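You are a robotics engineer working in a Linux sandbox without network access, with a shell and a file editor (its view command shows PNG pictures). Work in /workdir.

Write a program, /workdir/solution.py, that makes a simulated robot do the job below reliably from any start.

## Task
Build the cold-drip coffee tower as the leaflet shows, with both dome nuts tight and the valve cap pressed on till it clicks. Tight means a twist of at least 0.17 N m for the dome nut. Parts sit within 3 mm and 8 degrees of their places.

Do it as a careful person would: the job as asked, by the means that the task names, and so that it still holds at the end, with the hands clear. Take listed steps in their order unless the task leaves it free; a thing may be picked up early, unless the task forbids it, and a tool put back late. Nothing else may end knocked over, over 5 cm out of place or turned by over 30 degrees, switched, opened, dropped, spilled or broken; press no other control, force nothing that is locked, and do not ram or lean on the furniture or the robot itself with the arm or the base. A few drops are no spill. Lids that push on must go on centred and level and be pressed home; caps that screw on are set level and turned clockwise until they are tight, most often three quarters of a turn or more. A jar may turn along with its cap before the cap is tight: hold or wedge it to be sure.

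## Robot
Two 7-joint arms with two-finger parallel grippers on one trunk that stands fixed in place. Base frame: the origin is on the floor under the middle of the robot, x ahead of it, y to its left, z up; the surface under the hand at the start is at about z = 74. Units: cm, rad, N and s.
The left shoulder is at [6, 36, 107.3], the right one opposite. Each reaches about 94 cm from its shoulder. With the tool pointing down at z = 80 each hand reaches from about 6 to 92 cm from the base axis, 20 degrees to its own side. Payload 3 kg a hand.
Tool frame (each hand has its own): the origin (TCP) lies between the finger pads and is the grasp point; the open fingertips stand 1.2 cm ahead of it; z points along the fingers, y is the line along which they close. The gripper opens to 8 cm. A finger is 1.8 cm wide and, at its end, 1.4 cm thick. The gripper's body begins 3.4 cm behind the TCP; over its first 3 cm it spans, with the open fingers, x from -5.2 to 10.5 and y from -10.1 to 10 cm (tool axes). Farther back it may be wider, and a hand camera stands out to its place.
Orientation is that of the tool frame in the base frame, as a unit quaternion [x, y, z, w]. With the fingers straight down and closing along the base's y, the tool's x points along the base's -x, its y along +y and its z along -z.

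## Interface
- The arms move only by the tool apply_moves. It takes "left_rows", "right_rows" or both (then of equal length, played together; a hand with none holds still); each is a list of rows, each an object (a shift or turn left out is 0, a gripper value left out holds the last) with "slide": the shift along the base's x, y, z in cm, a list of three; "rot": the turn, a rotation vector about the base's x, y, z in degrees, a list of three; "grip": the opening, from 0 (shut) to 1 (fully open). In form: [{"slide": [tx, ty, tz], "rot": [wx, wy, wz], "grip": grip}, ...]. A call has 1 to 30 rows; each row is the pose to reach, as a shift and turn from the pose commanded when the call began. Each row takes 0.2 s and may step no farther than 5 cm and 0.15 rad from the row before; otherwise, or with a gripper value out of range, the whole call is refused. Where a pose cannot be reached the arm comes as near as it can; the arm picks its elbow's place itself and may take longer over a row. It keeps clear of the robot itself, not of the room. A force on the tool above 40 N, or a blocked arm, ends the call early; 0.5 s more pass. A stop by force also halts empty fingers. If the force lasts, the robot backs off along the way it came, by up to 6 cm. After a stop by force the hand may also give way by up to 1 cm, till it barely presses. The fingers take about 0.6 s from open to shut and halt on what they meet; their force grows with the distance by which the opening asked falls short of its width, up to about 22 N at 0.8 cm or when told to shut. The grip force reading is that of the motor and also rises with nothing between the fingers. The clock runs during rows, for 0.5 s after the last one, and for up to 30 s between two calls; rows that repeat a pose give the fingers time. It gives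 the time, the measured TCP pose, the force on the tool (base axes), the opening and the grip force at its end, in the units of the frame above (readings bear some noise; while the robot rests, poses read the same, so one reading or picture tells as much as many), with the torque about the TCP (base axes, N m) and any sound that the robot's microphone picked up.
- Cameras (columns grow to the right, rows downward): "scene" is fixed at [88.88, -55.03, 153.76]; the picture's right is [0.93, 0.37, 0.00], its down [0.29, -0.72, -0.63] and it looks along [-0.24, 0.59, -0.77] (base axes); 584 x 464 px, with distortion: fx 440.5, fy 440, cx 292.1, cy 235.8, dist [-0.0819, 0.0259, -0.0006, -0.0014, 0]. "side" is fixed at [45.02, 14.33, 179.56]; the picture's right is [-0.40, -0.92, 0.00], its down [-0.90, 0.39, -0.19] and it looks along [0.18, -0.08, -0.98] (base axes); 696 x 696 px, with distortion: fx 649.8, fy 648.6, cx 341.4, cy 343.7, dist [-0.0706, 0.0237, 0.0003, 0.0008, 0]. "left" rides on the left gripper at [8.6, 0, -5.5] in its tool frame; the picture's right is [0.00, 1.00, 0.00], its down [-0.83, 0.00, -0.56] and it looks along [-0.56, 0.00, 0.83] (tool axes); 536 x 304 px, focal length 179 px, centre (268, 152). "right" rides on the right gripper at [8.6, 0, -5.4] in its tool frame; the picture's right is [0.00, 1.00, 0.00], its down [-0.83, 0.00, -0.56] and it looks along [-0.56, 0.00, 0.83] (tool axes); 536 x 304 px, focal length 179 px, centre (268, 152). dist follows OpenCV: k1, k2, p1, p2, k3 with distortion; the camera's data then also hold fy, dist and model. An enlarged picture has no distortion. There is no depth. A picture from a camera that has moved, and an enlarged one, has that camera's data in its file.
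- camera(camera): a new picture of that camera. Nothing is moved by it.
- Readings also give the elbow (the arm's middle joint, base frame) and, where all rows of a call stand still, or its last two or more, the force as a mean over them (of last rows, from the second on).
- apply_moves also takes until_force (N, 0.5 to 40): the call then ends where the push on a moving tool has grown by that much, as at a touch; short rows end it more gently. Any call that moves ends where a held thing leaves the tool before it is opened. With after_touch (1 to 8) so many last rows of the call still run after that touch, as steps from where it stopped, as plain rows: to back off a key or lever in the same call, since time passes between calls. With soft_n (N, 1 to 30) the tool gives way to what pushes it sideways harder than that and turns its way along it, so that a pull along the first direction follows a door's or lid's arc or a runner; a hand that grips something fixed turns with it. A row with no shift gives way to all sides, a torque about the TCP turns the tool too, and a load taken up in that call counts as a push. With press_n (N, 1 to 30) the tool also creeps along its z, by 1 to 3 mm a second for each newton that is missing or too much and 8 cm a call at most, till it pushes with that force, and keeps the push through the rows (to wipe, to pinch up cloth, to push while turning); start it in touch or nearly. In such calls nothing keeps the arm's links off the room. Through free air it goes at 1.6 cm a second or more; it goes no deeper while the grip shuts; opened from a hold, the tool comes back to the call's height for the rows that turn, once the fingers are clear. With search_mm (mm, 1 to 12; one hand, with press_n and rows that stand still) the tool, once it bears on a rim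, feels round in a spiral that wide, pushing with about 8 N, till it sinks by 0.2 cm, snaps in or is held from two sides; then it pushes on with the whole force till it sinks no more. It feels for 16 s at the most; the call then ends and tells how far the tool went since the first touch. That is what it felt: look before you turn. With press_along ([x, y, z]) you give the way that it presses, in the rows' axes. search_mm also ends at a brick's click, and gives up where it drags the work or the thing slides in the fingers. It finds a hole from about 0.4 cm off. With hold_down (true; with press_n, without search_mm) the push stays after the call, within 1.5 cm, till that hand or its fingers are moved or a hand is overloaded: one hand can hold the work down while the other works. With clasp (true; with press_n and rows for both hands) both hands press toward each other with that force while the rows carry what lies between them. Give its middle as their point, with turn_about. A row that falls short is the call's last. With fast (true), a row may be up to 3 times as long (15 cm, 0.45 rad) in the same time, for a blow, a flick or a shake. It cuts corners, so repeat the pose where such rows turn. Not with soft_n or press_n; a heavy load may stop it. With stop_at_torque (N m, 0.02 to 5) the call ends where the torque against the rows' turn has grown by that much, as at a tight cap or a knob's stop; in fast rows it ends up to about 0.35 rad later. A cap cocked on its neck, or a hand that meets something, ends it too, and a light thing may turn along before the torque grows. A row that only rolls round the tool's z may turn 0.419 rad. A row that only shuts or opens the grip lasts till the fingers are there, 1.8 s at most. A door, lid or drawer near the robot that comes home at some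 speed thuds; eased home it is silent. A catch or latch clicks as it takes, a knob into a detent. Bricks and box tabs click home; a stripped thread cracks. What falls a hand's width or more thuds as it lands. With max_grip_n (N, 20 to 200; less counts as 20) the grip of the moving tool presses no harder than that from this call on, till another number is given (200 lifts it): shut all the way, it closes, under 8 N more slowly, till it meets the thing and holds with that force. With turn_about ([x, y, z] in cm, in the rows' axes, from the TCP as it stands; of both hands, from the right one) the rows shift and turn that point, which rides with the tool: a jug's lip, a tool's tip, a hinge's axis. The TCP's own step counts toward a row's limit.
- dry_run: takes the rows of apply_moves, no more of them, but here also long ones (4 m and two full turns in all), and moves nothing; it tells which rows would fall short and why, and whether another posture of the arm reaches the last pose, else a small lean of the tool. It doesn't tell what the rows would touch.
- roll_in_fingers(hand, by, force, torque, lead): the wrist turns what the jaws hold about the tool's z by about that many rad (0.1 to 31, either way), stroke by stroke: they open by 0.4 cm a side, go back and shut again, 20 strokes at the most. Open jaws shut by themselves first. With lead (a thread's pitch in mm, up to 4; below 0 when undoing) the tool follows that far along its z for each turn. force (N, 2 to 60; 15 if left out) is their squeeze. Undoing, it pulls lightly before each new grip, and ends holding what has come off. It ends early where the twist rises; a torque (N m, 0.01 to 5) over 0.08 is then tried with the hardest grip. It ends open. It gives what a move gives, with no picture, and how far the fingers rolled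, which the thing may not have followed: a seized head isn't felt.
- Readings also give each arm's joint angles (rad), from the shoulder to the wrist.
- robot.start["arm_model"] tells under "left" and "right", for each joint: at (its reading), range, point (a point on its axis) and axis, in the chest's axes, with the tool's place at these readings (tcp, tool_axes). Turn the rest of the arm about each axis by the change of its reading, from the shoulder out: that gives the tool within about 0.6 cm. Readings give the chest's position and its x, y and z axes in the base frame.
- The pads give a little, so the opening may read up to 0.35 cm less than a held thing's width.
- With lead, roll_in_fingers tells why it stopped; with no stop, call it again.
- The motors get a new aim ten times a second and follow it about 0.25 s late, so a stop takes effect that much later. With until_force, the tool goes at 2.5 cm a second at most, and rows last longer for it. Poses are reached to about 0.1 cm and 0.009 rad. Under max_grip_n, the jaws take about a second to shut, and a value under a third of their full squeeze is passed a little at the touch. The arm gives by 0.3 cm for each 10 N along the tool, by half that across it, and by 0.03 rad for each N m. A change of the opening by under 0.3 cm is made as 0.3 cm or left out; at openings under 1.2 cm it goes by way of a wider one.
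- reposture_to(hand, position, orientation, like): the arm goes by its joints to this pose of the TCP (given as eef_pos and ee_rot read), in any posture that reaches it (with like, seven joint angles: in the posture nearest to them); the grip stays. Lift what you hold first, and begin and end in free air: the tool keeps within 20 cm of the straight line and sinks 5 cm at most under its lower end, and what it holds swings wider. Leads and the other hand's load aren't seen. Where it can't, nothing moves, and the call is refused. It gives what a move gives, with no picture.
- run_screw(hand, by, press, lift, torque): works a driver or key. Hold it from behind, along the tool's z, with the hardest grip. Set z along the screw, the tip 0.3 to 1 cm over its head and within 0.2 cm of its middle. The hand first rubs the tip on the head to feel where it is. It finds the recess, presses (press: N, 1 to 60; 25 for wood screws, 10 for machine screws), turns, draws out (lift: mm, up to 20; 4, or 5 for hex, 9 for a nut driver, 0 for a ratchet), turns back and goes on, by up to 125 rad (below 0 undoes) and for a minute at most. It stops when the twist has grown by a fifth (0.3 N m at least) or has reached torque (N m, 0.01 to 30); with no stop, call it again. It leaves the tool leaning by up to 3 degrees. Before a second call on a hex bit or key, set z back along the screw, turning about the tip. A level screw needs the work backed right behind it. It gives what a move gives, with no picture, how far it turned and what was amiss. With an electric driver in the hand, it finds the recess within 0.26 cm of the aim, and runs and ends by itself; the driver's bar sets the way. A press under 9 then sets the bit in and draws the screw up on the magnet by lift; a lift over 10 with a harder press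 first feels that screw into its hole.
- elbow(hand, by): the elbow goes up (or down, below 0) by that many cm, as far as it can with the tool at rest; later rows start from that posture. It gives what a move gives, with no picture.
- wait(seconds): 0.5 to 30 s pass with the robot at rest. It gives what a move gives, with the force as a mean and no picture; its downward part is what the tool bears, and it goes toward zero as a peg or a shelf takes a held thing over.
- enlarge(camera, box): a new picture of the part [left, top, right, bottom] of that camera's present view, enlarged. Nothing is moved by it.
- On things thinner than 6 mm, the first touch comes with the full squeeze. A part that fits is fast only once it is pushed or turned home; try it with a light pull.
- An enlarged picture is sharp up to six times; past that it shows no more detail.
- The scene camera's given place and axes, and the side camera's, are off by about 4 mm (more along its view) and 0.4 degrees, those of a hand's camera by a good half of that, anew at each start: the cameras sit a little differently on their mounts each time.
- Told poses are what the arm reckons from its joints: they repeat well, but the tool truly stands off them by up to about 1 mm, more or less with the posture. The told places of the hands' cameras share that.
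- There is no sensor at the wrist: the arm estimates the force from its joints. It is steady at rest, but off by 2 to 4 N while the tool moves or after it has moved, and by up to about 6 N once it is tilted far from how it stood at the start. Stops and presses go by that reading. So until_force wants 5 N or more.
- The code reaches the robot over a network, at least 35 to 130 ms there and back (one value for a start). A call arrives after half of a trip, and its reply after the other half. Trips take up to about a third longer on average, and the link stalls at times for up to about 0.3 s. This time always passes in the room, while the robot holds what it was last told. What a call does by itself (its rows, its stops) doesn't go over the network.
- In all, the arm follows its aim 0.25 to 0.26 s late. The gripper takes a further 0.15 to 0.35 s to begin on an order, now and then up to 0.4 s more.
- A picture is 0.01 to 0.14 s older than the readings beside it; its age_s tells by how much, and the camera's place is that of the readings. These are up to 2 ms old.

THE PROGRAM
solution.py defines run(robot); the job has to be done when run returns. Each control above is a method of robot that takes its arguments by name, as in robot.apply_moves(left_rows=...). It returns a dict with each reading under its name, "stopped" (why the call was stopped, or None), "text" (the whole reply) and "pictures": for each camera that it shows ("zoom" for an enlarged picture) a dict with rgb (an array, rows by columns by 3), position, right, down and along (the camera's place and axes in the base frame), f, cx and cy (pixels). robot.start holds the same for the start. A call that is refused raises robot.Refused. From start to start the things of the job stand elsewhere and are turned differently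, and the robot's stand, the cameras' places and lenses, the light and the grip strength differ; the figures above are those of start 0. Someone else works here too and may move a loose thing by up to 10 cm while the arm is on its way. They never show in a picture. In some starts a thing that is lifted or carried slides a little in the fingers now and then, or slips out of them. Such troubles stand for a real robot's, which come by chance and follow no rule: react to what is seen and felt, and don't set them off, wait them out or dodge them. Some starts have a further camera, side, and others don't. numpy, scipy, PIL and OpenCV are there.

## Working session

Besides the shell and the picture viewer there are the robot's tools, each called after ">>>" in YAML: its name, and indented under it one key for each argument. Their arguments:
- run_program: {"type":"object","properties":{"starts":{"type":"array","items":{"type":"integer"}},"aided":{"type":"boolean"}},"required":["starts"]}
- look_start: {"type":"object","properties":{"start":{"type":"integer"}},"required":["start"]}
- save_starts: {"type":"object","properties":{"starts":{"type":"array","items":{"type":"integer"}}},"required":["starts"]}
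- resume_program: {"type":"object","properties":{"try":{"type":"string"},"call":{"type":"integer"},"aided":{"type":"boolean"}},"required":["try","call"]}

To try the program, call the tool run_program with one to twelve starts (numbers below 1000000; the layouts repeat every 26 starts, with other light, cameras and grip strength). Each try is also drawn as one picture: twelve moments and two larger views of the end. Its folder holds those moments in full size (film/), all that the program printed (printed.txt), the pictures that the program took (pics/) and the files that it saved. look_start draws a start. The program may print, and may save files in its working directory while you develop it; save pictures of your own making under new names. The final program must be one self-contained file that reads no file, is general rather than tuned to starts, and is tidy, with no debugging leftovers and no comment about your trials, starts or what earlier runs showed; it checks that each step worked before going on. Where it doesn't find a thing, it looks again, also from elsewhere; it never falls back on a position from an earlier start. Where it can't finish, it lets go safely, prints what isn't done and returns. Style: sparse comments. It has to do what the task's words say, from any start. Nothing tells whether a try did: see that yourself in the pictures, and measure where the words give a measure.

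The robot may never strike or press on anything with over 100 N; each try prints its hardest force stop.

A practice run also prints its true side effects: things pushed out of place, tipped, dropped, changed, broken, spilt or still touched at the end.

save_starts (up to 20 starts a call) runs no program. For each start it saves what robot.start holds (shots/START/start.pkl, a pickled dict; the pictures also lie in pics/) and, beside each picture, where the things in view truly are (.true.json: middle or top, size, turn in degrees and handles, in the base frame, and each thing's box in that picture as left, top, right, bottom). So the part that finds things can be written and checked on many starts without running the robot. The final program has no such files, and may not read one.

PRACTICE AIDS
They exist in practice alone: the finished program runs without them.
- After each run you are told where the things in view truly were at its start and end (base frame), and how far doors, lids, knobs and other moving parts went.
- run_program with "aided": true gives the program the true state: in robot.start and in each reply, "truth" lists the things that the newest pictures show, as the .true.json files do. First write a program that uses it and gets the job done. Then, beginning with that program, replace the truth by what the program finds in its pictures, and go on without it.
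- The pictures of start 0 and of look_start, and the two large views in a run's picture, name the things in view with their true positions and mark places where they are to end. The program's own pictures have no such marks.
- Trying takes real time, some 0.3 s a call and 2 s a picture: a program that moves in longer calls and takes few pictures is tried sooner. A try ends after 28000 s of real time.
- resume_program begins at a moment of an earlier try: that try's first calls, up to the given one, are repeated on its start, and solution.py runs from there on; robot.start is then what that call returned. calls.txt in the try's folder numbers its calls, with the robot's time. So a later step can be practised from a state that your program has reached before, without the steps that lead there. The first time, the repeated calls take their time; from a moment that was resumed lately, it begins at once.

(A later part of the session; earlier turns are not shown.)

>>> run_program:
  starts: [20,21,22,23,24,25,159,160,161]

```text
start 20: the program ran to its end; ended at 1492 s after 1032 calls; force stops 0; side effects: none; picture: runs/038_start20/film.png
truly, at the start (base frame, cm): tower base middle [76.4, -9.8, 76.1], turned -93.0 degrees; lower post middle [82.3, -25.1, 81.8], turned -90.0 degrees; upper post middle [82.3, -34.3, 81.1], turned -90.0 degrees; tower shelf middle [63.9, -34.4, 76.0], turned -93.0 degrees; lower post middle [82.3, -29.7, 81.8], turned -90.0 degrees; upper post middle [82.4, -38.9, 81.1], turned -90.0 degrees; tower shelf middle [72.9, -34.8, 76.0], turned -93.0 degrees; coffee flask middle [54.7, 29.1, 77.9], turned -84.0 degrees; flask funnel middle [64.5, 22.7, 74.8], turned -150.0 degrees; brew glass middle [76.4,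 33.4, 76.5], turned -7.0 degrees; water tank middle [55.5, 19.6, 78.8], turned 88.0 degrees; filter disc middle [60.5, -9.4, 76.2], turned 4.0 degrees; drip sieve middle [65.0, 5.5, 74.7], turned -35.0 degrees; valve needle middle [82.4, -43.6, 79.8], turned -90.0 degrees; tank lid middle [55.0, 1.0, 74.8], turned -110.0 degrees; dome nut middle [54.6, -15.6, 74.9], turned 108.0 degrees
truly, at the end (base frame, cm): tower base middle [76.4, -9.8, 76.1], turned -93.0 degrees; lower post middle [76.0, -16.6, 83.6], turned -94.0 degrees; upper post middle [76.8, -3.0, 95.1], turned -3.0 degrees; tower shelf middle [76.4, -9.7, 88.4], turned -93.0 degrees; lower post middle [76.7, -3.0, 83.6], turned -3.0 degrees; upper post middle [76.0, -16.5, 95.1], turned -4.0 degrees; tower shelf middle [76.4, -9.8, 99.6], turned -93.0 degrees; coffee flask middle [76.4, -9.8, 80.2], turned -28.0 degrees; flask funnel middle [76.4, -9.8, 84.1], turned -91.0 degrees; brew glass middle [76.5, -9.7, 90.6], turned -14.0 degrees; water tank middle [76.4, -9.7, 102.4], turned 55.0 degrees; filter disc middle [76.5, -9.7, 91.7], turned 3.0 degrees; drip sieve middle [76.4, -9.7, 94.9], turned -53.0 degrees; valve needle middle [76.4, -9.7, 104.2], turned -63.0 degrees; tank lid middle [76.4, -9.7, 107.3], turned -116.0 degrees; dome nut middle [76.0, -16.5, 101.1], turned 85.0 degrees
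Trouble: stopped in row 5 (left hand): the held thing left the tool; the commanded pose is now the measured one
Trouble: the sieve is no longer where it was

start 21: the program ran to its end; ended at 1412 s after 993 calls; force stops 0; side effects: none; picture: runs/038_start21/film.png
truly, at the start (base frame, cm): tower base middle [67.5, 11.4, 76.1], turned -82.0 degrees; lower post middle [80.3, -4.9, 81.8], turned -106.0 degrees; upper post middle [77.7, -13.7, 81.1], turned -106.0 degrees; tower shelf middle [56.2, -12.3, 76.0], turned -89.0 degrees; lower post middle [79.0, -9.3, 81.8], turned -106.0 degrees; upper post middle [76.4, -18.2, 81.1], turned -106.0 degrees; tower shelf middle [66.3, -17.0, 76.0], turned -88.0 degrees; coffee flask middle [64.2, 29.3, 77.9], turned -22.0 degrees; flask funnel middle [51.2, 44.2, 74.8], turned -7.0 degrees; brew glass middle [58.9, 40.7, 78.2], turned 109.0 degrees; water tank middle [79.6, 20.5, 78.8], turned -40.0 degrees; filter disc middle [53.2, 33.1, 76.2], turned -106.0 degrees; drip sieve middle [54.7, 22.1, 74.7], turned -113.0 degrees; valve needle middle [75.1, -22.7, 79.8], turned -106.0 degrees; tank lid middle [79.6, 10.7, 74.8], turned 112.0 degrees; dome nut middle [58.1, 11.0, 74.9], turned -11.0 degrees
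truly, at the end (base frame, cm): tower base middle [67.5, 11.4, 76.1], turned -82.0 degrees; lower post middle [68.5, 4.7, 83.6], turned -83.0 degrees; upper post middle [66.6, 18.1, 95.1], turned 7.0 degrees; tower shelf middle [67.5, 11.4, 88.4], turned -82.0 degrees; lower post middle [66.6, 18.1, 83.6], turned -173.0 degrees; upper post middle [68.4, 4.7, 95.1], turned -173.0 degrees; tower shelf middle [67.5, 11.4, 99.6], turned -82.0 degrees; coffee flask middle [67.5, 11.3, 80.2], turned -45.0 degrees; flask funnel middle [67.5, 11.4, 84.1], turned -44.0 degrees; brew glass middle [67.5, 11.4, 90.6], turned 72.0 degrees; water tank middle [67.5, 11.4, 102.4], turned -47.0 degrees; filter disc middle [67.5, 11.5, 91.7], turned -130.0 degrees; drip sieve middle [67.5, 11.4, 94.9], turned -119.0 degrees; valve needle middle [67.5, 11.3, 104.2], turned -82.0 degrees; tank lid middle [67.5, 11.3, 107.3], turned 119.0 degrees; dome nut middle [66.6, 18.1, 101.1], turned -38.0 degrees

start 22: the program ran to its end; ended at 1458 s after 1014 calls; force stops 0; side effects: none; picture: runs/038_start22/film.png
truly, at the start (base frame, cm): tower base middle [64.5, -3.3, 76.1], turned -87.0 degrees; lower post middle [76.1, -17.3, 81.8], turned -97.0 degrees; upper post middle [75.0, -26.4, 81.1], turned -97.0 degrees; tower shelf middle [44.2, -13.2, 74.6], turned -93.0 degrees; lower post middle [75.6, -21.8, 81.8], turned -97.0 degrees; upper post middle [74.4, -31.0, 81.1], turned -97.0 degrees; tower shelf middle [62.1, -24.8, 76.0], turned -65.0 degrees; coffee flask middle [51.2, 21.5, 77.9], turned 82.0 degrees; flask funnel middle [49.1, 12.7, 74.8], turned 134.0 degrees; brew glass middle [47.7, 33.7, 78.2], turned -159.0 degrees; water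 tank middle [64.3, 33.6, 78.8], turned 21.0 degrees; filter disc middle [53.0, -0.7, 76.2], turned -136.0 degrees; drip sieve middle [60.3, 14.1, 74.7], turned -118.0 degrees; valve needle middle [73.9, -35.6, 79.8], turned -97.0 degrees; tank lid middle [84.8, 25.9, 74.8], turned 7.0 degrees; dome nut middle [44.8, -30.1, 74.9], turned 31.0 degrees
truly, at the end (base frame, cm): tower base middle [64.5, -3.3, 76.1], turned -87.0 degrees; lower post middle [64.1, 3.4, 83.6], turned 2.0 degrees; upper post middle [64.9, -10.2, 95.1], turned -87.0 degrees; tower shelf middle [64.5, -3.3, 99.6], turned -87.0 degrees; lower post middle [64.9, -10.1, 83.6], turned 3.0 degrees; upper post middle [64.2, 3.5, 95.1], turned 3.0 degrees; tower shelf middle [64.5, -3.4, 88.4], turned -87.0 degrees; coffee flask middle [64.5, -3.4, 80.2], turned 55.0 degrees; flask funnel middle [64.5, -3.4, 84.1], turned 106.0 degrees; brew glass middle [64.6, -3.4, 90.6], turned 160.0 degrees; water tank middle [64.5, -3.4, 102.4], turned -21.0 degrees; filter disc middle [64.7, -3.4, 91.7], turned -132.0 degrees; drip sieve middle [64.6, -3.4, 94.9], turned -129.0 degrees; valve needle middle [64.5, -3.4, 104.2], turned -72.0 degrees; tank lid middle [64.6, -3.3, 107.3], turned -19.0 degrees; dome nut middle [64.9, -10.2, 101.1], turned 44.0 degrees
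Trouble: the nut is not in the fingers

start 23: the program ran to its end; ended at 1311 s after 896 calls; force stops 0; side effects: none; picture: runs/038_start23/film.png
truly, at the start (base frame, cm): tower base middle [64.8, 8.6, 76.1], turned -87.0 degrees; lower post middle [79.9, -8.5, 81.8], turned -96.0 degrees; upper post middle [78.9, -17.7, 81.1], turned -96.0 degrees; tower shelf middle [55.4, -14.3, 76.0], turned -94.0 degrees; lower post middle [79.4, -13.1, 81.8], turned -96.0 degrees; upper post middle [78.4, -22.3, 81.1], turned -96.0 degrees; tower shelf middle [46.2, -21.1, 74.6], turned 92.0 degrees; coffee flask middle [79.7, 0.1, 77.9], turned -51.0 degrees; flask funnel middle [63.4, 45.1, 74.8], turned -112.0 degrees; brew glass middle [51.7, 29.0, 78.2], turned -111.0 degrees; water tank middle [81.2, 48.8, 76.9], turned -4.0 degrees; filter disc middle [49.0, 19.1, 76.2], turned -42.0 degrees; drip sieve middle [48.3, 42.1, 74.7], turned -134.0 degrees; valve needle middle [77.8, -26.9, 79.8], turned -96.0 degrees; tank lid middle [68.1, 29.4, 74.8], turned -91.0 degrees; dome nut middle [52.9, 0.4, 74.9], turned 11.0 degrees
truly, at the end (base frame, cm): tower base middle [64.8, 8.6, 76.1], turned -87.0 degrees; lower post middle [64.5, 15.4, 83.6], turned 2.0 degrees; upper post middle [64.5, 15.4, 95.1], turned 2.0 degrees; tower shelf middle [64.7, 8.6, 88.4], turned -88.0 degrees; lower post middle [65.0, 1.8, 83.6], turned 3.0 degrees; upper post middle [65.1, 1.8, 95.1], turned 3.0 degrees; tower shelf middle [64.8, 8.6, 99.6], turned 93.0 degrees; coffee flask middle [64.7, 8.5, 80.2], turned -48.0 degrees; flask funnel middle [64.7, 8.5, 84.1], turned -154.0 degrees; brew glass middle [64.7, 8.6, 90.6], turned -123.0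 degrees; water tank middle [64.8, 8.5, 102.4], turned -54.0 degrees; filter disc middle [64.8, 8.6, 91.7], turned -53.0 degrees; drip sieve middle [64.7, 8.7, 94.9], turned -161.0 degrees; valve needle middle [64.8, 8.5, 104.2], turned -57.0 degrees; tank lid middle [64.8, 8.5, 107.3], turned -111.0 degrees; dome nut middle [64.5, 15.4, 101.1], turned -4.0 degrees

start 24: the program ran to its end; ended at 1430 s after 926 calls; force stops 0; side effects: none; picture: runs/038_start24/film.png
truly, at the start (base frame, cm): tower base middle [67.8, -9.6, 76.1], turned -91.0 degrees; lower post middle [77.9, -21.0, 81.8], turned -89.0 degrees; upper post middle [78.1, -30.2, 81.1], turned -89.0 degrees; tower shelf middle [50.7, -33.4, 76.0], turned -89.0 degrees; lower post middle [78.0, -25.6, 81.8], turned -89.0 degrees; upper post middle [78.2, -34.8, 81.1], turned -89.0 degrees; tower shelf middle [59.7, -33.2, 76.0], turned -89.0 degrees; coffee flask middle [70.5, 31.1, 77.9], turned -78.0 degrees; flask funnel middle [51.6, 28.3, 74.8], turned 154.0 degrees; brew glass middle [61.6, 21.1, 78.2], turned 171.0 degrees; water tank middle [62.3, 5.7, 78.8], turned 159.0 degrees; filter disc middle [48.4, -8.6, 76.2], turned 4.0 degrees; drip sieve middle [78.6, -5.5, 74.7], turned 39.0 degrees; valve needle middle [78.2, -39.5, 79.8], turned -89.0 degrees; tank lid middle [49.3, 2.5, 74.8], turned -144.0 degrees; dome nut middle [57.3, -13.2, 74.9], turned 53.0 degrees
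truly, at the end (base frame, cm): tower base middle [67.8, -9.6, 76.1], turned -91.0 degrees; lower post middle [67.7, -16.3, 83.6], turned -92.0 degrees; upper post middle [67.6, -16.3, 95.1], turned -91.0 degrees; tower shelf middle [67.8, -9.6, 99.6], turned -92.0 degrees; lower post middle [67.9, -2.8, 83.6], turned -1.0 degrees; upper post middle [67.9, -2.8, 95.1], turned -1.0 degrees; tower shelf middle [67.8, -9.5, 88.4], turned -91.0 degrees; coffee flask middle [67.7, -9.5, 80.2], turned -109.0 degrees; flask funnel middle [67.7, -9.4, 84.1], turned 123.0 degrees; brew glass middle [67.8, -9.6, 90.6], turned 139.0 degrees; water tank middle [67.8, -9.6, 102.4], turned 172.0 degrees; filter disc middle [67.7, -9.6, 91.7], turned -12.0 degrees; drip sieve middle [67.7, -9.6, 94.9], turned 54.0 degrees; valve needle middle [67.8, -9.7, 104.2], turned -70.0 degrees; tank lid middle [67.9, -9.6, 107.3], turned -159.0 degrees; dome nut middle [67.6, -16.3, 101.1], turned 29.0 degrees

start 25: the program ran to its end; ended at 1366 s after 941 calls; force stops 0; side effects: none; picture: runs/038_start25/film.png
truly, at the start (base frame, cm): tower base middle [69.3, -7.1, 76.1], turned -63.0 degrees; lower post middle [78.6, -23.5, 81.8], turned -85.0 degrees; upper post middle [79.3, -32.7, 81.1], turned -85.0 degrees; tower shelf middle [52.7, -31.8, 76.0], turned 124.0 degrees; lower post middle [79.0, -28.1, 81.8], turned -85.0 degrees; upper post middle [79.7, -37.3, 81.1], turned -85.0 degrees; tower shelf middle [62.7, -30.4, 76.0], turned -61.0 degrees; coffee flask middle [63.1, 29.1, 77.9], turned -144.0 degrees; flask funnel middle [58.7, 19.8, 74.8], turned -62.0 degrees; brew glass middle [90.9, 21.2, 78.2], turned 139.0 degrees; water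 tank middle [84.4, 12.7, 77.3], turned 139.0 degrees; filter disc middle [52.4, -15.1, 76.2], turned -114.0 degrees; drip sieve middle [54.4, 29.1, 74.7], turned -92.0 degrees; valve needle middle [80.1, -42.0, 79.8], turned -85.0 degrees; tank lid middle [49.4, 17.9, 74.8], turned -117.0 degrees; dome nut middle [67.9, -43.8, 74.9], turned -86.0 degrees
truly, at the end (base frame, cm): tower base middle [69.3, -7.1, 76.1], turned -63.0 degrees; lower post middle [72.3, -13.2, 83.6], turned -63.0 degrees; upper post middle [72.3, -13.2, 95.1], turned -63.0 degrees; tower shelf middle [69.2, -7.1, 88.4], turned 116.0 degrees; lower post middle [66.2, -1.1, 83.6], turned 26.0 degrees; upper post middle [66.2, -1.1, 95.1], turned 26.0 degrees; tower shelf middle [69.3, -7.2, 99.6], turned -64.0 degrees; coffee flask middle [69.2, -7.2, 80.2], turned -177.0 degrees; flask funnel middle [69.1, -7.2, 84.1], turned -84.0 degrees; brew glass middle [69.2, -7.1, 90.6], turned 150.0 degrees; water tank middle [69.3, -7.2, 102.4], turned 178.0 degrees; filter disc middle [69.2, -7.2, 91.7], turned -117.0 degrees; drip sieve middle [69.2, -7.1, 94.9], turned -111.0 degrees; valve needle middle [69.3, -7.2, 104.2], turned -48.0 degrees; tank lid middle [69.3, -7.2, 107.3], turned -147.0 degrees; dome nut middle [72.3, -13.2, 101.1], turned -21.0 degrees

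start 159: the program ran to its end; ended at 1508 s after 1043 calls; force stops 0; side effects: none; picture: runs/038_start159/film.png
truly, at the start (base frame, cm): tower base middle [56.8, -3.0, 76.1], turned -90.0 degrees; lower post middle [74.7, -24.6, 81.8], turned -92.0 degrees; upper post middle [74.4, -33.8, 81.1], turned -92.0 degrees; tower shelf middle [52.7, -31.7, 76.0], turned -77.0 degrees; lower post middle [74.6, -29.2, 81.8], turned -92.0 degrees; upper post middle [74.2, -38.4, 81.1], turned -92.0 degrees; tower shelf middle [61.5, -29.6, 76.0], turned -77.0 degrees; coffee flask middle [54.8, 13.9, 77.9], turned -160.0 degrees; flask funnel middle [45.6, 18.0, 74.8], turned -51.0 degrees; brew glass middle [69.3, -5.7, 78.2], turned -16.0 degrees; water tank middle [77.7, -6.5, 78.8], turned 19.0 degrees; filter disc middle [43.9, -21.8, 76.2], turned 171.0 degrees; drip sieve middle [55.7, 28.2, 74.7], turned -50.0 degrees; valve needle middle [74.0, -43.1, 79.8], turned -92.0 degrees; tank lid middle [44.3, -5.7, 74.8], turned -129.0 degrees; dome nut middle [53.0, -15.9, 74.9], turned 48.0 degrees
truly, at the end (base frame, cm): tower base middle [56.8, -3.0, 76.1], turned -90.0 degrees; lower post middle [56.7, -9.8, 83.6], turned -90.0 degrees; upper post middle [56.7, -9.8, 95.1], turned -91.0 degrees; tower shelf middle [56.8, -3.0, 99.6], turned -90.0 degrees; lower post middle [56.8, 3.8, 83.6], turned -1.0 degrees; upper post middle [56.8, 3.8, 95.1], turned -1.0 degrees; tower shelf middle [56.8, -3.0, 88.4], turned -90.0 degrees; coffee flask middle [56.7, -2.9, 80.2], turned -175.0 degrees; flask funnel middle [56.7, -2.9, 84.1], turned -81.0 degrees; brew glass middle [56.8, -3.0, 90.6], turned -16.0 degrees; water tank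 middle [56.8, -3.1, 102.4], turned 18.0 degrees; filter disc middle [56.7, -3.1, 91.7], turned -160.0 degrees; drip sieve middle [56.8, -3.0, 94.9], turned -95.0 degrees; valve needle middle [56.8, -3.1, 104.2], turned -45.0 degrees; tank lid middle [56.7, -3.1, 107.3], turned -131.0 degrees; dome nut middle [56.8, 3.8, 101.1], turned 39.0 degrees

start 160: the program ran to its end; ended at 1759 s after 1248 calls; force stops 0; side effects: none; picture: runs/038_start160/film.png
truly, at the start (base frame, cm): tower base middle [63.6, -1.6, 76.1], turned -90.0 degrees; lower post middle [72.6, -15.9, 81.8], turned -83.0 degrees; upper post middle [73.8, -25.0, 81.1], turned -83.0 degrees; tower shelf middle [52.6, -23.5, 76.0], turned -95.0 degrees; lower post middle [73.2, -20.5, 81.8], turned -83.0 degrees; upper post middle [74.4, -29.6, 81.1], turned -83.0 degrees; tower shelf middle [61.6, -24.3, 76.0], turned -95.0 degrees; coffee flask middle [42.1, 14.0, 77.9], turned -53.0 degrees; flask funnel middle [60.8, 29.9, 74.8], turned 71.0 degrees; brew glass middle [79.9, 28.1, 78.2], turned -130.0 degrees; water tank middle [74.5, 2.0, 78.8], turned -141.0 degrees; filter disc middle [50.2, -3.4, 76.2], turned -53.0 degrees; drip sieve middle [52.3, 25.5, 74.7], turned 169.0 degrees; valve needle middle [75.0, -34.3, 79.8], turned -83.0 degrees; tank lid middle [51.9, 7.5, 74.8], turned 29.0 degrees; dome nut middle [44.6, -20.7, 74.9], turned -128.0 degrees
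truly, at the end (base frame, cm): tower base middle [63.6, -1.6, 76.1], turned -90.0 degrees; lower post middle [63.6, -8.4, 83.6], turned -91.0 degrees; upper post middle [63.6, -8.4, 95.1], turned -91.0 degrees; tower shelf middle [63.6, -1.5, 99.6], turned -90.0 degrees; lower post middle [63.6, 5.2, 83.6], turned 0.0 degrees; upper post middle [63.6, 5.2, 95.1], turned 0.0 degrees; tower shelf middle [63.6, -1.5, 88.4], turned -90.0 degrees; coffee flask middle [63.5, -1.6, 80.2], turned -84.0 degrees; flask funnel middle [63.5, -1.7, 84.1], turned 41.0 degrees; brew glass middle [63.5, -1.5, 90.6], turned -160.0 degrees; water tank middle [63.5, -1.6, 102.4], turned -155.0 degrees; filter disc middle [63.5, -1.5, 91.7], turned -51.0 degrees; drip sieve middle [63.5, -1.5, 94.9], turned 156.0 degrees; valve needle middle [63.5, -1.5, 104.2], turned -45.0 degrees; tank lid middle [63.5, -1.6, 107.3], turned 7.0 degrees; dome nut middle [63.6, 5.2, 101.1], turned -133.0 degrees
Trouble: the lower post has slid down to its narrow end
Trouble: stopped in row 5 (right hand): the held thing left the tool; the commanded pose is now the measured one
Trouble: the lid is no longer where it was

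start 161: the program ran to its end; ended at 1659 s after 1238 calls; force stops 0; side effects: none; picture: runs/038_start161/film.png
truly, at the start (base frame, cm): tower base middle [64.6, -0.7, 76.1], turned -92.0 degrees; lower post middle [74.4, -19.7, 81.8], turned -88.0 degrees; upper post middle [74.7, -28.9, 81.1], turned -88.0 degrees; tower shelf middle [48.2, -36.7, 75.6], turned -98.0 degrees; lower post middle [74.5, -24.3, 81.8], turned -88.0 degrees; upper post middle [74.9, -33.5, 81.1], turned -88.0 degrees; tower shelf middle [56.4, -29.6, 76.0], turned -95.0 degrees; coffee flask middle [47.9, 0.5, 77.9], turned 47.0 degrees; flask funnel middle [61.4, 35.1, 74.8], turned -74.0 degrees; brew glass middle [56.9, 24.9, 78.2], turned -18.0 degrees; water tank middle [77.8, -2.0, 78.8], turned -124.0 degrees; filter disc middle [49.5, -10.6, 76.2], turned -177.0 degrees; drip sieve middle [50.3, 11.7, 74.7], turned -8.0 degrees; valve needle middle [75.0, -38.2, 79.8], turned -88.0 degrees; tank lid middle [48.4, 20.2, 74.8], turned -77.0 degrees; dome nut middle [55.5, -6.7, 74.9], turned 57.0 degrees
truly, at the end (base frame, cm): tower base middle [64.6, -0.7, 76.1], turned -92.0 degrees; lower post middle [64.4, -7.4, 83.6], turned -93.0 degrees; upper post middle [64.3, -7.4, 95.1], turned -93.0 degrees; tower shelf middle [64.6, -0.7, 99.6], turned -93.0 degrees; lower post middle [64.9, 6.1, 83.6], turned -2.0 degrees; upper post middle [64.9, 6.1, 95.1], turned -3.0 degrees; tower shelf middle [64.6, -0.6, 88.4], turned -92.0 degrees; coffee flask middle [64.6, -0.7, 80.2], turned 33.0 degrees; flask funnel middle [64.6, -0.7, 84.1], turned -107.0 degrees; brew glass middle [64.6, -0.7, 90.6], turned -151.0 degrees; water tank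 middle [64.6, -0.7, 102.4], turned -127.0 degrees; filter disc middle [64.6, -0.7, 91.7], turned -178.0 degrees; drip sieve middle [64.6, -0.6, 94.9], turned -10.0 degrees; valve needle middle [64.5, -0.8, 104.2], turned -47.0 degrees; tank lid middle [64.6, -0.8, 107.3], turned -116.0 degrees; dome nut middle [64.9, 6.1, 101.1], turned 42.0 degrees
Trouble: stopped in row 1 (left hand): the held thing left the tool; the commanded pose is now the measured one
Trouble: stopped in row 5 (left hand): the held thing left the tool; the commanded pose is now the measured one
Trouble: stopped in row 5 (right hand): the held thing left the tool; the commanded pose is now the measured one
Trouble: stopped in row 4 (left hand): the held thing left the tool; the commanded pose is now the measured one
```

```bash
cd /workdir; for s in 20 21 22 23 24 25 159 160 161; do echo "== $s"; head -c 600 runs/038_start$s/printed.txt; ls runs/038_start$s | tr '\n' ' '; echo; done; ls runs/038_start20/film; tail -5 runs/038_start20/calls.txt | cut -c1-300
```

```text
== 20
Trouble: stopped in row 5 (left hand): the held thing left the tool; the commanded pose is now the measured one
Trouble: the sieve is no longer where it was
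calls.txt film film.png pics printed.txt solution.py 
== 21
calls.txt film film.png pics printed.txt solution.py 
== 22
Trouble: the nut is not in the fingers
calls.txt film film.png pics printed.txt solution.py 
== 23
calls.txt film film.png pics printed.txt solution.py 
== 24
calls.txt film film.png pics printed.txt solution.py 
== 25
calls.txt film film.png pics printed.txt solution.py 
== 159
calls.txt film film.png pics printed.txt solution.py 
== 160
Trouble: the lower post has slid down to its narrow end
Trouble: stopped in row 5 (right hand): the held thing left the tool; the commanded pose is now the measured one
Trouble: the lid is no longer where it was
calls.txt film film.png pics printed.txt solution.py 
== 161
Trouble: stopped in row 1 (left hand): the held thing left the tool; the commanded pose is now the measured one
Trouble: stopped in row 5 (left hand): the held thing left the tool; the commanded pose is now the measured one
Trouble: stopped in row 5 (right hand): the held thing left the tool; the commanded pose is now the measured one
Trouble: stopped in row 4 (left hand): the held thing left the tool; the commanded pose is now the measured one
calls.txt film film.png pics printed.txt solution.py 
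00_0s.png
01_71s.png
02_97s.png
03_174s.png
04_260s.png
05_381s.png
06_473s.png
07_671s.png
08_831s.png
09_1141s.png
10_1334s.png
11_1492s.png
1028 1489.4 s apply_moves
1029 1491.0 s apply_moves
1030 1492.3 s reposture_to
1031 1492.4 s enlarge
1032 1492.4 s enlarge
```

View /workdir/runs/038_start161/film.png

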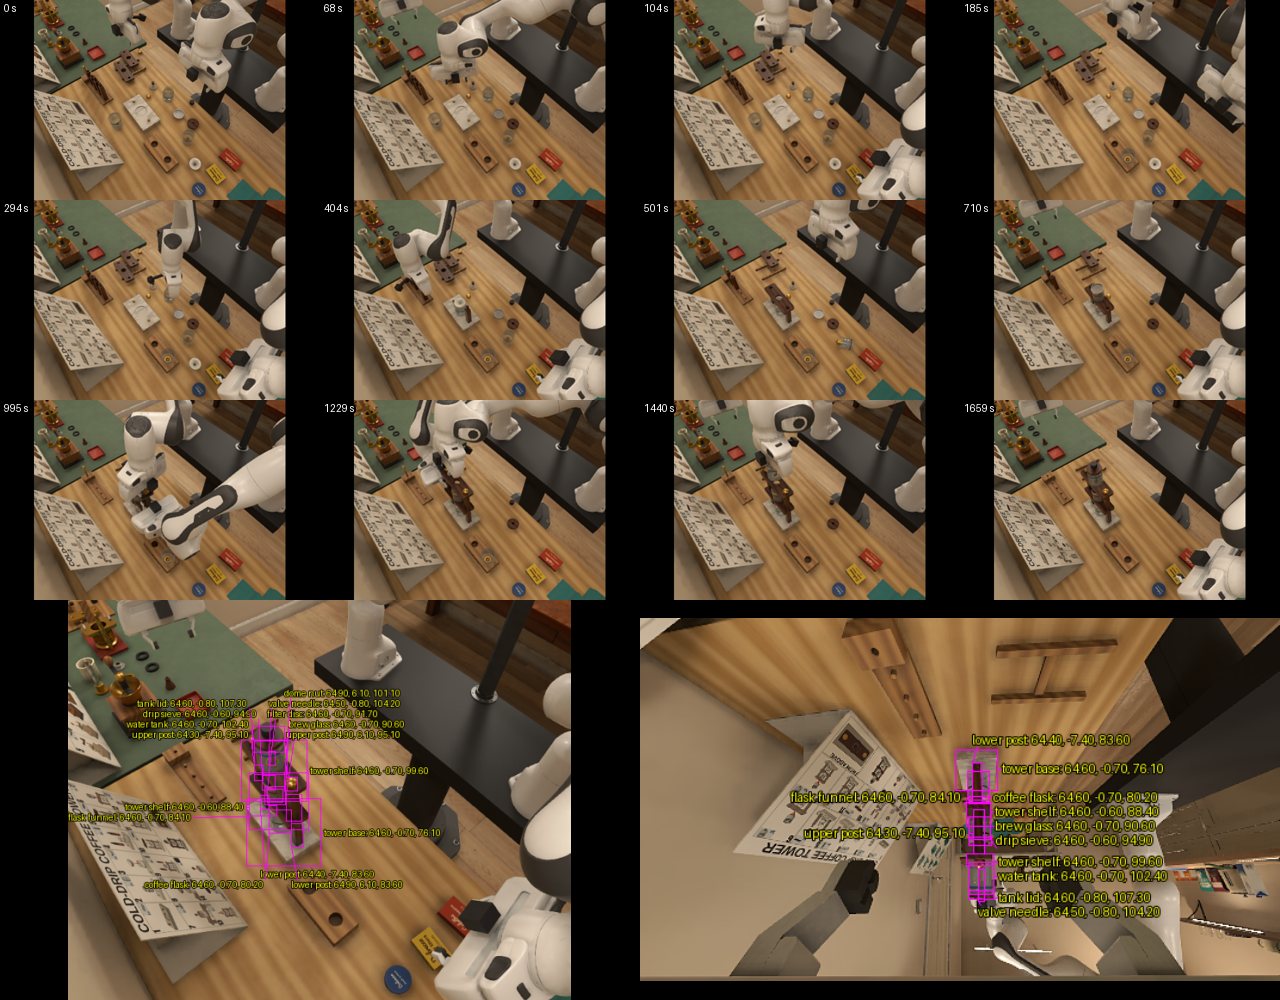

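```bash
cd /workdir && for s in 20 21 161; do ls runs/038_start$s/pics | grep png | tail -4 | tr '\n' ' '; echo; done; sed -n '/def final_check/,/^    def /p;/def finish/,/^    def /p' solution.py | head -80; grep -n "^def \|^class \|^    def " solution.py | sed -n '150,260p'
```

```text
990_zoom.png 991_zoom.png 997_zoom.png 998_zoom.png 
986_zoom.png 987_zoom.png 992_zoom.png 993_zoom.png 
934_zoom.png 943_zoom.png 948_zoom.png 950_zoom.png 
1405:    def jaws(self, hand, opening):
1409:    def reposture(self, hand):
1414:    def enlarge(self, hand, box):
1417:    def view(self, hand, picture):
1420:    def lens(self, hand):
1424:    def sees(self, hand, points):
1427:    def look(self, hand, points):
1434:    def uncover(self, hand, points):
1443:    def watch(self, hand, points):
1452:    def panorama(self, hand):
1466:class World:
1469:    def __init__(self, robot):
1474:    def bodies(self, *but):
1477:    def round_about(self, *but):
1481:    def scene(self, hand, *but):
1486:    def travel(self, hand, goal, opening=None):
1494:    def park(self, hand):
1501:    def photograph(self, shift):
1515:    def calibrate(self, hand, base, wide):
1530:    def find(self, views):
1550:    def take_stock(self, views):
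1556:    def recheck(self, views):
1574:    def survey(self, first=0):
1596:    def track_base(self, hand):
1607:    def move_tower(self, T):
1612:    def in_hands(self):
1615:    def track(self, members, views):
1626:    def track_held(self, hand, views):
1662:class Builder(World):
1663:    def __init__(self, robot):
1667:    def place_of(self, step):
1671:    def parents(self, step):
1674:    def mouth(self, step, body):
1680:    def seat_of(self, step, end):
1688:    def goal(self, step, scene, tower):
1697:    def at_seat(self, part, within=1.5):
1700:    def gets_shut_in(self, part):
1707:    def near_hand(self):
1710:    def plan(self, step, tower, loose):
1726:    def prospects(self):
1737:    def spots(self, kind, others, leaning, shunned):
1764:    def stopover(self, source, goal, now, shunned=(), leaning=False):
1776:    def stage(self, part, goal, now, shunned=()):
1794:    def hand_over(self, part, source, goal, shunned):
1807:    def pass_on(self, site, way):
1822:    def make_room(self, part, place):
1830:    def choose(self, ways):
1837:    def close_on(self, hand, part):
1841:    def grasp(self, part, way):
1873:    def pick(self, part, way):
1882:    def look_at_held(self, hand):
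1885:    def release(self, hand):
1891:    def withdraw(self, hand, opening, by=BACK_OFF):
1896:    def workable(self, hand, T, rise):
1904:    def landing(self, hand, end):
1911:    def put_down(self, hand, wanted):
1929:    def aim(self, hand, step, end):
1939:    def stands(self, hand, end):
1945:    def insert(self, hand, step, end):
1982:    def steady(self, hand, post, hold):
1997:    def lean(self):
2009:    def keep_upright(self):
2030:    def free_turn(self, hand, seated, axis, way):
2038:    def tighten(self, hand, end, post_held):
2069:    def clicked(self, part):
2072:    def has_caught(self, part):
2076:    def press_cap(self, hand, end):
2083:    def inspect(self, hand, part, end):
2097:    def verify(self, hand, part, end):
2116:    def has_settled(self, part):
2123:    def search_tower(self, part):
2143:    def leaves_room(self, helper, T, part, way):
2149:    def screw_on(self, step, part, way, goal):
2170:    def set_on(self, step, part, way):
2185:    def do_step(self, step):
2202:    def let_go(self):
2224:    def carry_on(self, failures):
2240:    def build(self):
2258:def staging_rests(part, leaning):
2266:def is_home(part, end):
2271:def is_on_stud(part, place):
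2275:def covers(upper, lower):
2282:def run(robot):
```

```bash
cd /workdir && sed -n '1940,2283p' solution.py
```

```text
        """Whether the held post has gone onto its peg, and not swung or slid past it."""
        self.look_at_held(hand)
        off = self.in_hands()[0].T[:3, 3] - end[:3, 3]
        return np.hypot(*off[:2]) < 0.7 and off[2] < 0.8

    def insert(self, hand, step, end):
        """Brings the held part into its seat."""
        rig, part, grip = self.rig, self.held[hand][0], GRIPS[STEPS[step][0]]

        def over(height, shift=0):
            if not self.workable(hand, shifted(end, grip.drop * Z), grip.depth + HOVER - grip.drop):
                raise Trouble(f'the {part.kind} has swung too far in the fingers')
            return shifted(end, height * Z + shift) @ self.held[hand][1]

        def seated():
            return abs(self.in_hands()[0].T[2, 3] - end[2, 3] - grip.drop - grip.stand / 2) < 0.35 + grip.stand / 2

        end = self.seat_of(step, end)
        self.travel(hand, over(grip.depth + HOVER))
        self.track_base(hand)
        end = self.aim(hand, step, end)
        for shift in RETRY_SHIFTS:
            rig.move(hand, over(grip.depth + 1.0), step=1.2)
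            end = self.aim(hand, step, end)
            rig.settle(hand, over(grip.depth + 0.45, shift))
            if part.kind == 'lid':
                if rig.feel(hand, over(grip.depth - 1.0, shift), 7):
                    continue
                self.look_at_held(hand)
                if angle(part.T[:3, 2], Z) > 4:
                    continue
                needle, tank = self.parents(step)
                end, needle.T = pose(self.mouth(step, tank), end[:3, :3]), leanings(needle)[0]
                rig.settle(hand, over(grip.depth - 1.2))
            met = rig.feel(hand, over(grip.drop or -0.8, shift), 8)
            if met and not seated() and part.width < 1.5:
                rig.feel_round(hand)
            if seated() and (met or grip.drop) and ('post' not in part.kind or self.stands(hand, end)):
                return end
        rig.move(hand, over(grip.depth + HOVER), step=1.2)
        raise Trouble(f'the {part.kind} does not go into its seat')

    def steady(self, hand, post, hold):
        """Takes hold of a post from the side and brings it upright and square."""
        rig, step = self.rig, self.tower.index(post) - 1
        self.travel(hand, backed(post.T @ hold, BACK_OFF), 3.6)
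        self.track_base(hand)
        self.track([post], rig.watch(hand, post.skin()))
        place = self.place_of(step).T
        square = place @ pose(R=spin(Z, 90 * round((yaw_of(post.T) - yaw_of(place)) / 90)))
        T = pose((post.T @ hold)[:3, 3], (square @ hold)[:3, :3])
        rig.settle(hand, backed(T, BACK_OFF - 1))
        if rig.feel(hand, T, 10, 0.5) or not 1.7 < rig.jaws(hand, 0) < 2.3:
            raise Trouble('the post is not in the fingers')
        rig.settle(hand, shifted(square @ hold, (rig.tool(hand) - square @ hold)[2, 3] * Z))
        post.T = square

    def lean(self):
        """The motion by which the tower's frame is seen to have tipped to one side, if it has."""
        base, wood = self.tower[0].T, ('shelf', 'lower post', 'upper post')
        solids = tuple(replace(s, x=side * POST_X, z0=s.z0 + z, z1=s.z1 + z, holes=())
                       for kind, side, z in STEPS[:len(self.tower) - 1] if kind in wood for s in SHAPES[kind][:1])
        frame, pivot = Body('frame', base, solids), carry(base, 2.8 * Z)
        guesses = [turned(base, spin(base[:3, 0], lean), pivot) for lean in (3, -3, 6, -6)]
        motions = motions_at(pivot, [2 * base[:3, 0], 0.5 * Z], [0.05 * X, 0.05 * Y, 0.03 * Z])
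        others = [body for body in self.bodies() if body.kind not in wood]
        share = best_fit(frame, guesses, self.rig.watch('left', frame.skin()), others, motions, 0.3)
        return frame.T @ inverse(base) if share > 0.35 and angle(frame.T[:3, 2], Z) > 1.3 else None

    def keep_upright(self):
        """The posts have enough play for the tower to stay leaning once it is nudged. Sets it straight if so."""
        frame, posts = self.tower[3:], [body for body in self.tower if body.kind == 'upper post']
        lean = self.lean() if posts else None
        if lean is not None:
            upright = [body.T for body in frame]
            try:
                for body in frame:
                    body.T = lean @ body.T
                ways = [(cost, hand, post, hold) for hand, post in product(HANDS, posts)
                        for cost, hold, _ in side_holds(self.rig.arms[hand], post, self.scene(hand))]
                if not ways:
                    raise Trouble('the tower leans, and no hand gets at its posts')
                _, hand, post, hold = min(ways, key=lambda way: way[0])
                self.steady(hand, post, hold)
            finally:
                for body, T in zip(frame, upright):
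                    body.T = T
            self.withdraw(hand, 3.6)
            self.park(hand)

    def free_turn(self, hand, seated, axis, way):
        """How many degrees the hand can turn round the nut, anticlockwise (1) or clockwise (-1)."""
        path = np.array([turned(seated, spin(Z, way * turn), axis) for turn in range(5, 171, 5)])
        scene = self.scene(hand)
        scene.balls[:, 3] -= 0.4
        ease, gap = self.rig.arms[hand].sweep(self.rig.joints(hand), path, scene, hand_balls(3.7))
        return 5 * int(np.cumprod((ease > 0) & (gap > 0.1)).sum())

    def tighten(self, hand, end, post_held):
        """Turns the nut down in strokes, till one after the other is stopped at once by its twist. A post that
        is not held would turn along: then the strokes are short, and press on it."""
        rig, start, (nut, hold) = self.rig, self.rig.tool(hand), self.held[hand]
        axis, lowest = (start @ inverse(hold))[:3, 3], min((end @ hold)[2, 3] - start[2, 3], 0)
        span, press = (170, {}) if post_held else (75, {'press_n': 11, 'press_along': [0, 0, -1]})
        forth = min(self.free_turn(hand, shifted(start, lowest * Z), axis, -1), span)
        back = min(self.free_turn(hand, shifted(start, lowest * Z), axis, 1), span - forth)
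        if back + forth < 45:
            raise Trouble('there is no room to turn the nut')
        nut.T, nut.worth, at, total, firm = end, 0, 0.0, 0.0, 0
        self.loose.append(self.held.pop(hand)[0])

        def sweep(to, opening=None, step=7.0, **options):
            turns = np.r_[[at] * 3 * ('press_n' in options), np.linspace(at, to, int(abs(to - at) / step) + 2)[1:]]
            sunk = np.maximum(-0.05 - (total + (opening is None) * (at - turns)) / 3600, lowest)
            path = np.array([shifted(turned(start, spin(Z, turn), axis), z * Z) for turn, z in zip(turns, sunk)])
            stopped = rig.play({hand: path}, opening, **options)
            return stopped, to + np.degrees(difference(path[-1], rig.tool(hand))[1][2])

        while total < THREAD + 900 and firm < (4 if total > THREAD else 10):
            stopped, reached = sweep(8 - forth, stop_at_torque=TIGHT, **press)
            firm = firm + 1 if stopped and at - reached < 40 else 0
            total, at = total + max(at - reached, 5), reached
            rig.jaws(hand, 3.7)
            at = sweep(back, 3.7)[1]
            if not 2.25 < rig.jaws(hand, 0) < 2.7:
                raise Trouble('the nut is not in the fingers')
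        sweep(back - 37, step=3.0)
        self.withdraw(hand, 3.7, retreat(nut))

    def clicked(self, part):
        return part.kind == 'cap' and 'snap' in self.rig.sounds and self.at_seat(part)

    def has_caught(self, part):
        """Whether a part would take others along if it were lifted off its seat again."""
        return self.clicked(part) or part.kind == 'nut' and self.at_seat(part, 0.95)

    def press_cap(self, hand, end):
        for force in (14, 20, 26):
            if not self.clicked(self.in_hands()[0]):
                self.rig.feel(hand, shifted(end, -1.0 * Z) @ self.held[hand][1], force, 0.2)
        if not self.clicked(self.in_hands()[0]):
            raise Trouble('the cap did not click')

    def inspect(self, hand, part, end):
        """Looks at a part in its seat, from elsewhere if need be. Tells whether it is seen and sits right."""
        turns = [2 * X, 2 * Y] + ([] if part.kind in ROUND else [2 * Z])
        motions, views = motions_at(end[:3, 3], turns, [0.08 * X, 0.08 * Y, 0.25 * Z]), []
        for vantage in [None] + vantages(self.rig.arms[hand], part.centre, 20, self.scene(hand), 2):
            if vantage is not None:
                self.travel(hand, vantage)
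            points, part.T = part.at(end).skin(), end
            views += [self.rig.look(hand, points)] if views else self.rig.watch(hand, points)
            seen = best_fit(part, leanings(part), views, self.bodies(part), motions, 0.4) > part.fair_share
            if seen and is_home(part, end):
                return True, True
        return seen, False

    def verify(self, hand, part, end):
        """Takes a part that was felt to go home as built in, unless it is seen to sit badly or to lie elsewhere."""
        seen, sits = self.inspect(hand, part, end)
        if seen and not sits and len(self.tried) < 2 and part.kind not in ('filter', 'nut', 'cap'):
            raise Trouble(f'the {part.kind} does not sit in its place')
        if not seen:
            part.T, part.worth = end, np.inf
            self.park(hand)
            self.survey()
            if part in self.loose and not self.at_seat(part):
                raise Trouble(f'the {part.kind} is not in its place')
        if not sits:
            self.doubts.append(len(self.tower))
        part.T = pose(np.r_[part.T[:2, 3], end[2, 3]], part.T[:3, :3]) if sits else end
        (self.loose if part in self.loose else self.missing).remove(part)
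        self.tower.append(part)
        self.tried = []
        self.park(hand)

    def has_settled(self, part):
        """Whether a part has dropped into its seat by itself and needs nothing more."""
        place = self.place_of(len(self.tower) - 1)
        if part.kind == 'filter':
            return together(part, place, 2.5)
        return is_home(part, place.T) and part.kind not in ('nut', 'cap')

    def search_tower(self, part):
        """Looks from close by whether a part that was lost near its place has come to rest on the tower."""
        place, hand = self.place_of(len(self.tower) - 1), self.near_hand()
        points = np.vstack([body.skin() for body in [place] + self.tower])
        (self.loose if part in self.loose else self.missing).remove(part)
        self.missing.append(part)
        survey = Survey([], self.bodies(), phantoms=self.phantoms)
        self.fixtures.append(place.at(shifted(place.T, GRIPS[part.kind].depth / 2 * Z)))
        try:
            for vantage in vantages(self.rig.arms[hand], place.centre, 22, self.scene(hand), 3):
                self.travel(hand, vantage)
                survey.views.append(self.rig.look(hand, points[points[:, 2] > place.T[2, 3] - 1.5]))
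            self.park(hand)
        finally:
            self.fixtures.pop()
        best = survey.lodged(place)
        if best.worth > 0.7:
            part.T, part.worth = best.T, 0
            self.loose.append(self.missing.pop())

    def leaves_room(self, helper, T, part, way):
        """Whether the part can be picked up while the helping hand is at that pose."""
        arms = self.rig.arms
        scene = Scene(self.bodies(part), arms[helper].all_balls(arms[helper].posture(T[None])[0], 3.2))
        return arms[way.hand].rate((part.T @ way.hold)[None], scene, 4.0, LIFT, BACK_OFF)[0][0] < way.cost + 1

    def screw_on(self, step, part, way, goal):
        hand, helper, own = way.hand, other(way.hand), self.parents(step)[0]
        post, hold = goal.steady[hand, way.number]
        if is_on_stud(part, goal.part):
            self.steady(helper, post, hold)
            self.grasp(part, way)
            end = self.seat_of(step, way.end)
        elif len(self.tried) < 2 and self.leaves_room(helper, post.T @ hold, part, way):
            self.steady(helper, post, hold)
            self.pick(part, way)
            end = self.insert(hand, step, way.end)
        else:
            self.pick(part, way)
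            self.travel(hand, self.rig.arms[hand].home)
            self.steady(helper, post, hold)
            end = self.insert(hand, step, way.end)
        self.tighten(hand, end, post is own)
        self.withdraw(helper, 3.6)
        self.park(helper)
        return end

    def set_on(self, step, part, way):
        rig, hand = self.rig, way.hand
        if self.clicked(part):
            return self.seat_of(step, way.end)
        if part.kind == 'shelf':
            self.travel(hand, shifted(way.end, (GRIPS['shelf'].depth + HOVER) * Z) @ way.hold)
            self.track_base(hand)
            self.track(self.parents(step), rig.watch(hand, np.vstack([post.skin() for post in self.parents(step)])))
        self.pick(part, way)
        end = self.insert(hand, step, way.end)
        if part.kind == 'cap':
            self.press_cap(hand, end)
        self.release(hand)
        return end

    def do_step(self, step):
        part, ways, goal = self.plan(step, self.tower, self.loose)
        if self.has_settled(part):
            return self.verify(self.near_hand(), part, self.place_of(step).T)
        for _ in range(3):
            if price(ways) <= AWKWARD:
                break
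            if not self.stage(part, goal, price(ways)) and (ways or not self.make_room(part, goal.part)):
                break
            part, ways, goal = self.plan(step, self.tower, self.loose)
        if not ways:
            part.worth = np.inf
            raise Trouble(f'no way is found to bring the {part.kind} to its place')
        way = self.choose(ways)
        end = self.screw_on(step, part, way, goal) if part.kind == 'nut' else self.set_on(step, part, way)
        self.verify(way.hand, part, end)

    def let_go(self):
        """Puts back what is held and takes both hands out of the way."""
        rig = self.rig
        for hand, (part, hold) in list(self.held.items()):
            part.T = rig.tool(hand) @ inverse(hold)
            if rig.width(hand) < 0.3 or rig.has_dropped(hand):
                self.missing.append(self.held.pop(hand)[0])
            elif self.has_caught(part):
                self.release(hand)
            elif self.at_seat(part, GRIPS[part.kind].depth + 1):
                rise = STEPS[len(self.tower) - 1][2] + TABLE + GRIPS[part.kind].depth + HOVER - part.T[2, 3]
                rig.move(hand, shifted(rig.tool(hand), rise * Z), step=1.2)
        for hand in [hand for hand in HANDS if hand not in self.held and not rig.parked(hand)]:
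            with suppress(Trouble):
                self.withdraw(hand, rig.width(hand) + 1.2)
            with suppress(Trouble):
                self.park(hand)
        for hand in sorted(HANDS, key=lambda hand: hand in self.held):
            if hand in self.held:
                self.put_down(hand, self.held[hand][0].origin)
            self.park(hand)

    def carry_on(self, failures):
        if self.tower:
            self.let_go()
            place = self.place_of(len(self.tower) - 1)
            for part in self.missing + [part for part in self.loose if part.worth == np.inf]:
                if part.kind == place.kind and part.T is not None and np.hypot(*(part.centre - place.centre)[:2]) < 8:
                    self.search_tower(part)
        self.survey(max(failures - 1, 0))
        self.keep_upright()
        pending = [(part, goal, max(cost, AWKWARD)) for part, goal, cost in self.prospects()
                   if cost > AWKWARD or self.gets_shut_in(part)]
        while len(self.tower) <= len(STEPS):
            pending = [entry for entry in pending if entry[0] in self.loose and not self.stage(*entry)]
            self.do_step(len(self.tower) - 1)
            self.keep_upright()

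    def build(self):
        failures = Counter()
        while len(self.tower) <= len(STEPS) and failures[len(self.tower)] < ATTEMPTS:
            try:
                self.carry_on(failures[len(self.tower)])
            except Exception as trouble:
                print('Trouble:', trouble)
                failures[len(self.tower)] += 1
        for _ in range(3):
            with suppress(Exception):
                self.let_go()
        for number, (kind, _, _) in enumerate(STEPS, 1):
            if number >= len(self.tower):
                print(f'Not done: step {number}, the {kind}.')
            elif number in self.doubts:
                print(f'Step {number}: the {kind} was felt to go home, but not seen to sit right.')


def staging_rests(part, leaning):
    """Roll and pitch at which a part may be let go on the table, each with those that it settles at."""
    if part.height > 8:
        return [((0, pitch),) * 2 for pitch in LYING[part.kind]]
    tilts = [(12, 0), (22, 0)] if part.kind == 'shelf' else [(0, 22), (0, 42)] if part.height < 5 else []
    return [(tilt, (0, 0)) for tilt in [(0, 0)] + (tilts if leaning else [])]


def is_home(part, end):
    off, lean = part.T[:3, 3] - end[:3, 3], angle(part.T[:3, 2], Z) / (2 if part.kind == 'needle' else 1)
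    return abs(off[2]) < 0.3 and np.hypot(*off[:2]) < 0.5 and lean < 5


def is_on_stud(part, place):
    return part.kind == 'nut' and together(part, place, 1.25) and angle(part.T[:3, 2], Z) < 20


def covers(upper, lower):
    """Whether a thing lies on another."""
    if upper.kind == lower.kind == 'shelf':
        return upper.distance(lower.skin() + 1.2 * Z).min() < -0.3
    return upper.centre[2] > lower.centre[2] + 0.6 and lower.distance(upper.skin() - 0.6 * Z).min() < -0.3


def run(robot):
    Builder(robot).build()
```

```bash
cd /workdir && python3 - <<'E'
from PIL import Image, ImageDraw
import glob,re
rows=[]
for s in [20,21,22,23,24,25,159,160,161]:
    fs=sorted(glob.glob(f'runs/038_start{s}/pics/*.png'),key=lambda f:int(re.findall(r'/(\d+)_',f)[-1]))
    print(s,len(fs),[f.split('/')[-1] for f in fs[-3:]],Image.open(fs[-1]).size, Image.open(sorted(glob.glob(f'runs/038_start{s}/film/*.png'))[-1]).size)
E
```

```text
20 368 ['1075_zoom.png', '1082_zoom.png', '1083_zoom.png'] (536, 304) (640, 400)
21 336 ['1039_zoom.png', '1045_zoom.png', '1046_zoom.png'] (536, 304) (640, 400)
22 326 ['1062_zoom.png', '1068_zoom.png', '1069_zoom.png'] (536, 304) (640, 400)
23 281 ['941_zoom.png', '948_zoom.png', '949_zoom.png'] (536, 304) (640, 400)
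24 291 ['975_zoom.png', '981_zoom.png', '982_zoom.png'] (536, 304) (640, 400)
25 287 ['990_zoom.png', '993_zoom.png', '994_zoom.png'] (536, 304) (640, 400)
159 336 ['1096_zoom.png', '1099_zoom.png', '1100_zoom.png'] (536, 304) (640, 400)
160 463 ['1298_zoom.png', '1305_zoom.png', '1306_zoom.png'] (536, 304) (640, 400)
161 502 ['1286_zoom.png', '1292_zoom.png', '1293_zoom.png'] (536, 304) (640, 400)
```

```bash
cd /workdir && cat > dev/ends.py <<'E'
import sys,glob,re
from PIL import Image, ImageDraw
run=sys.argv[1]; starts=sys.argv[2:]
W,H=402,228
sheet=Image.new('RGB',(W*3,H*len(starts)))
for r,s in enumerate(starts):
    fs=sorted(glob.glob(f'runs/{run}_start{s}/pics/*.png'),key=lambda f:int(re.findall(r'/(\d+)_',f)[-1]))
    for c,f in enumerate([fs[-1],fs[-2],sorted(glob.glob(f'runs/{run}_start{s}/film/*.png'))[-1]]):
        im=Image.open(f).convert('RGB')
        if c<2: im=im.rotate(180)
        sheet.paste(im.resize((W,H),Image.LANCZOS),(c*W,r*H))
    ImageDraw.Draw(sheet).text((3,r*H+3),s,fill='yellow')
sheet.save('v/ends.png')
E
python3 dev/ends.py 038 20 21 22 23 24
```

```text
(no output)
```

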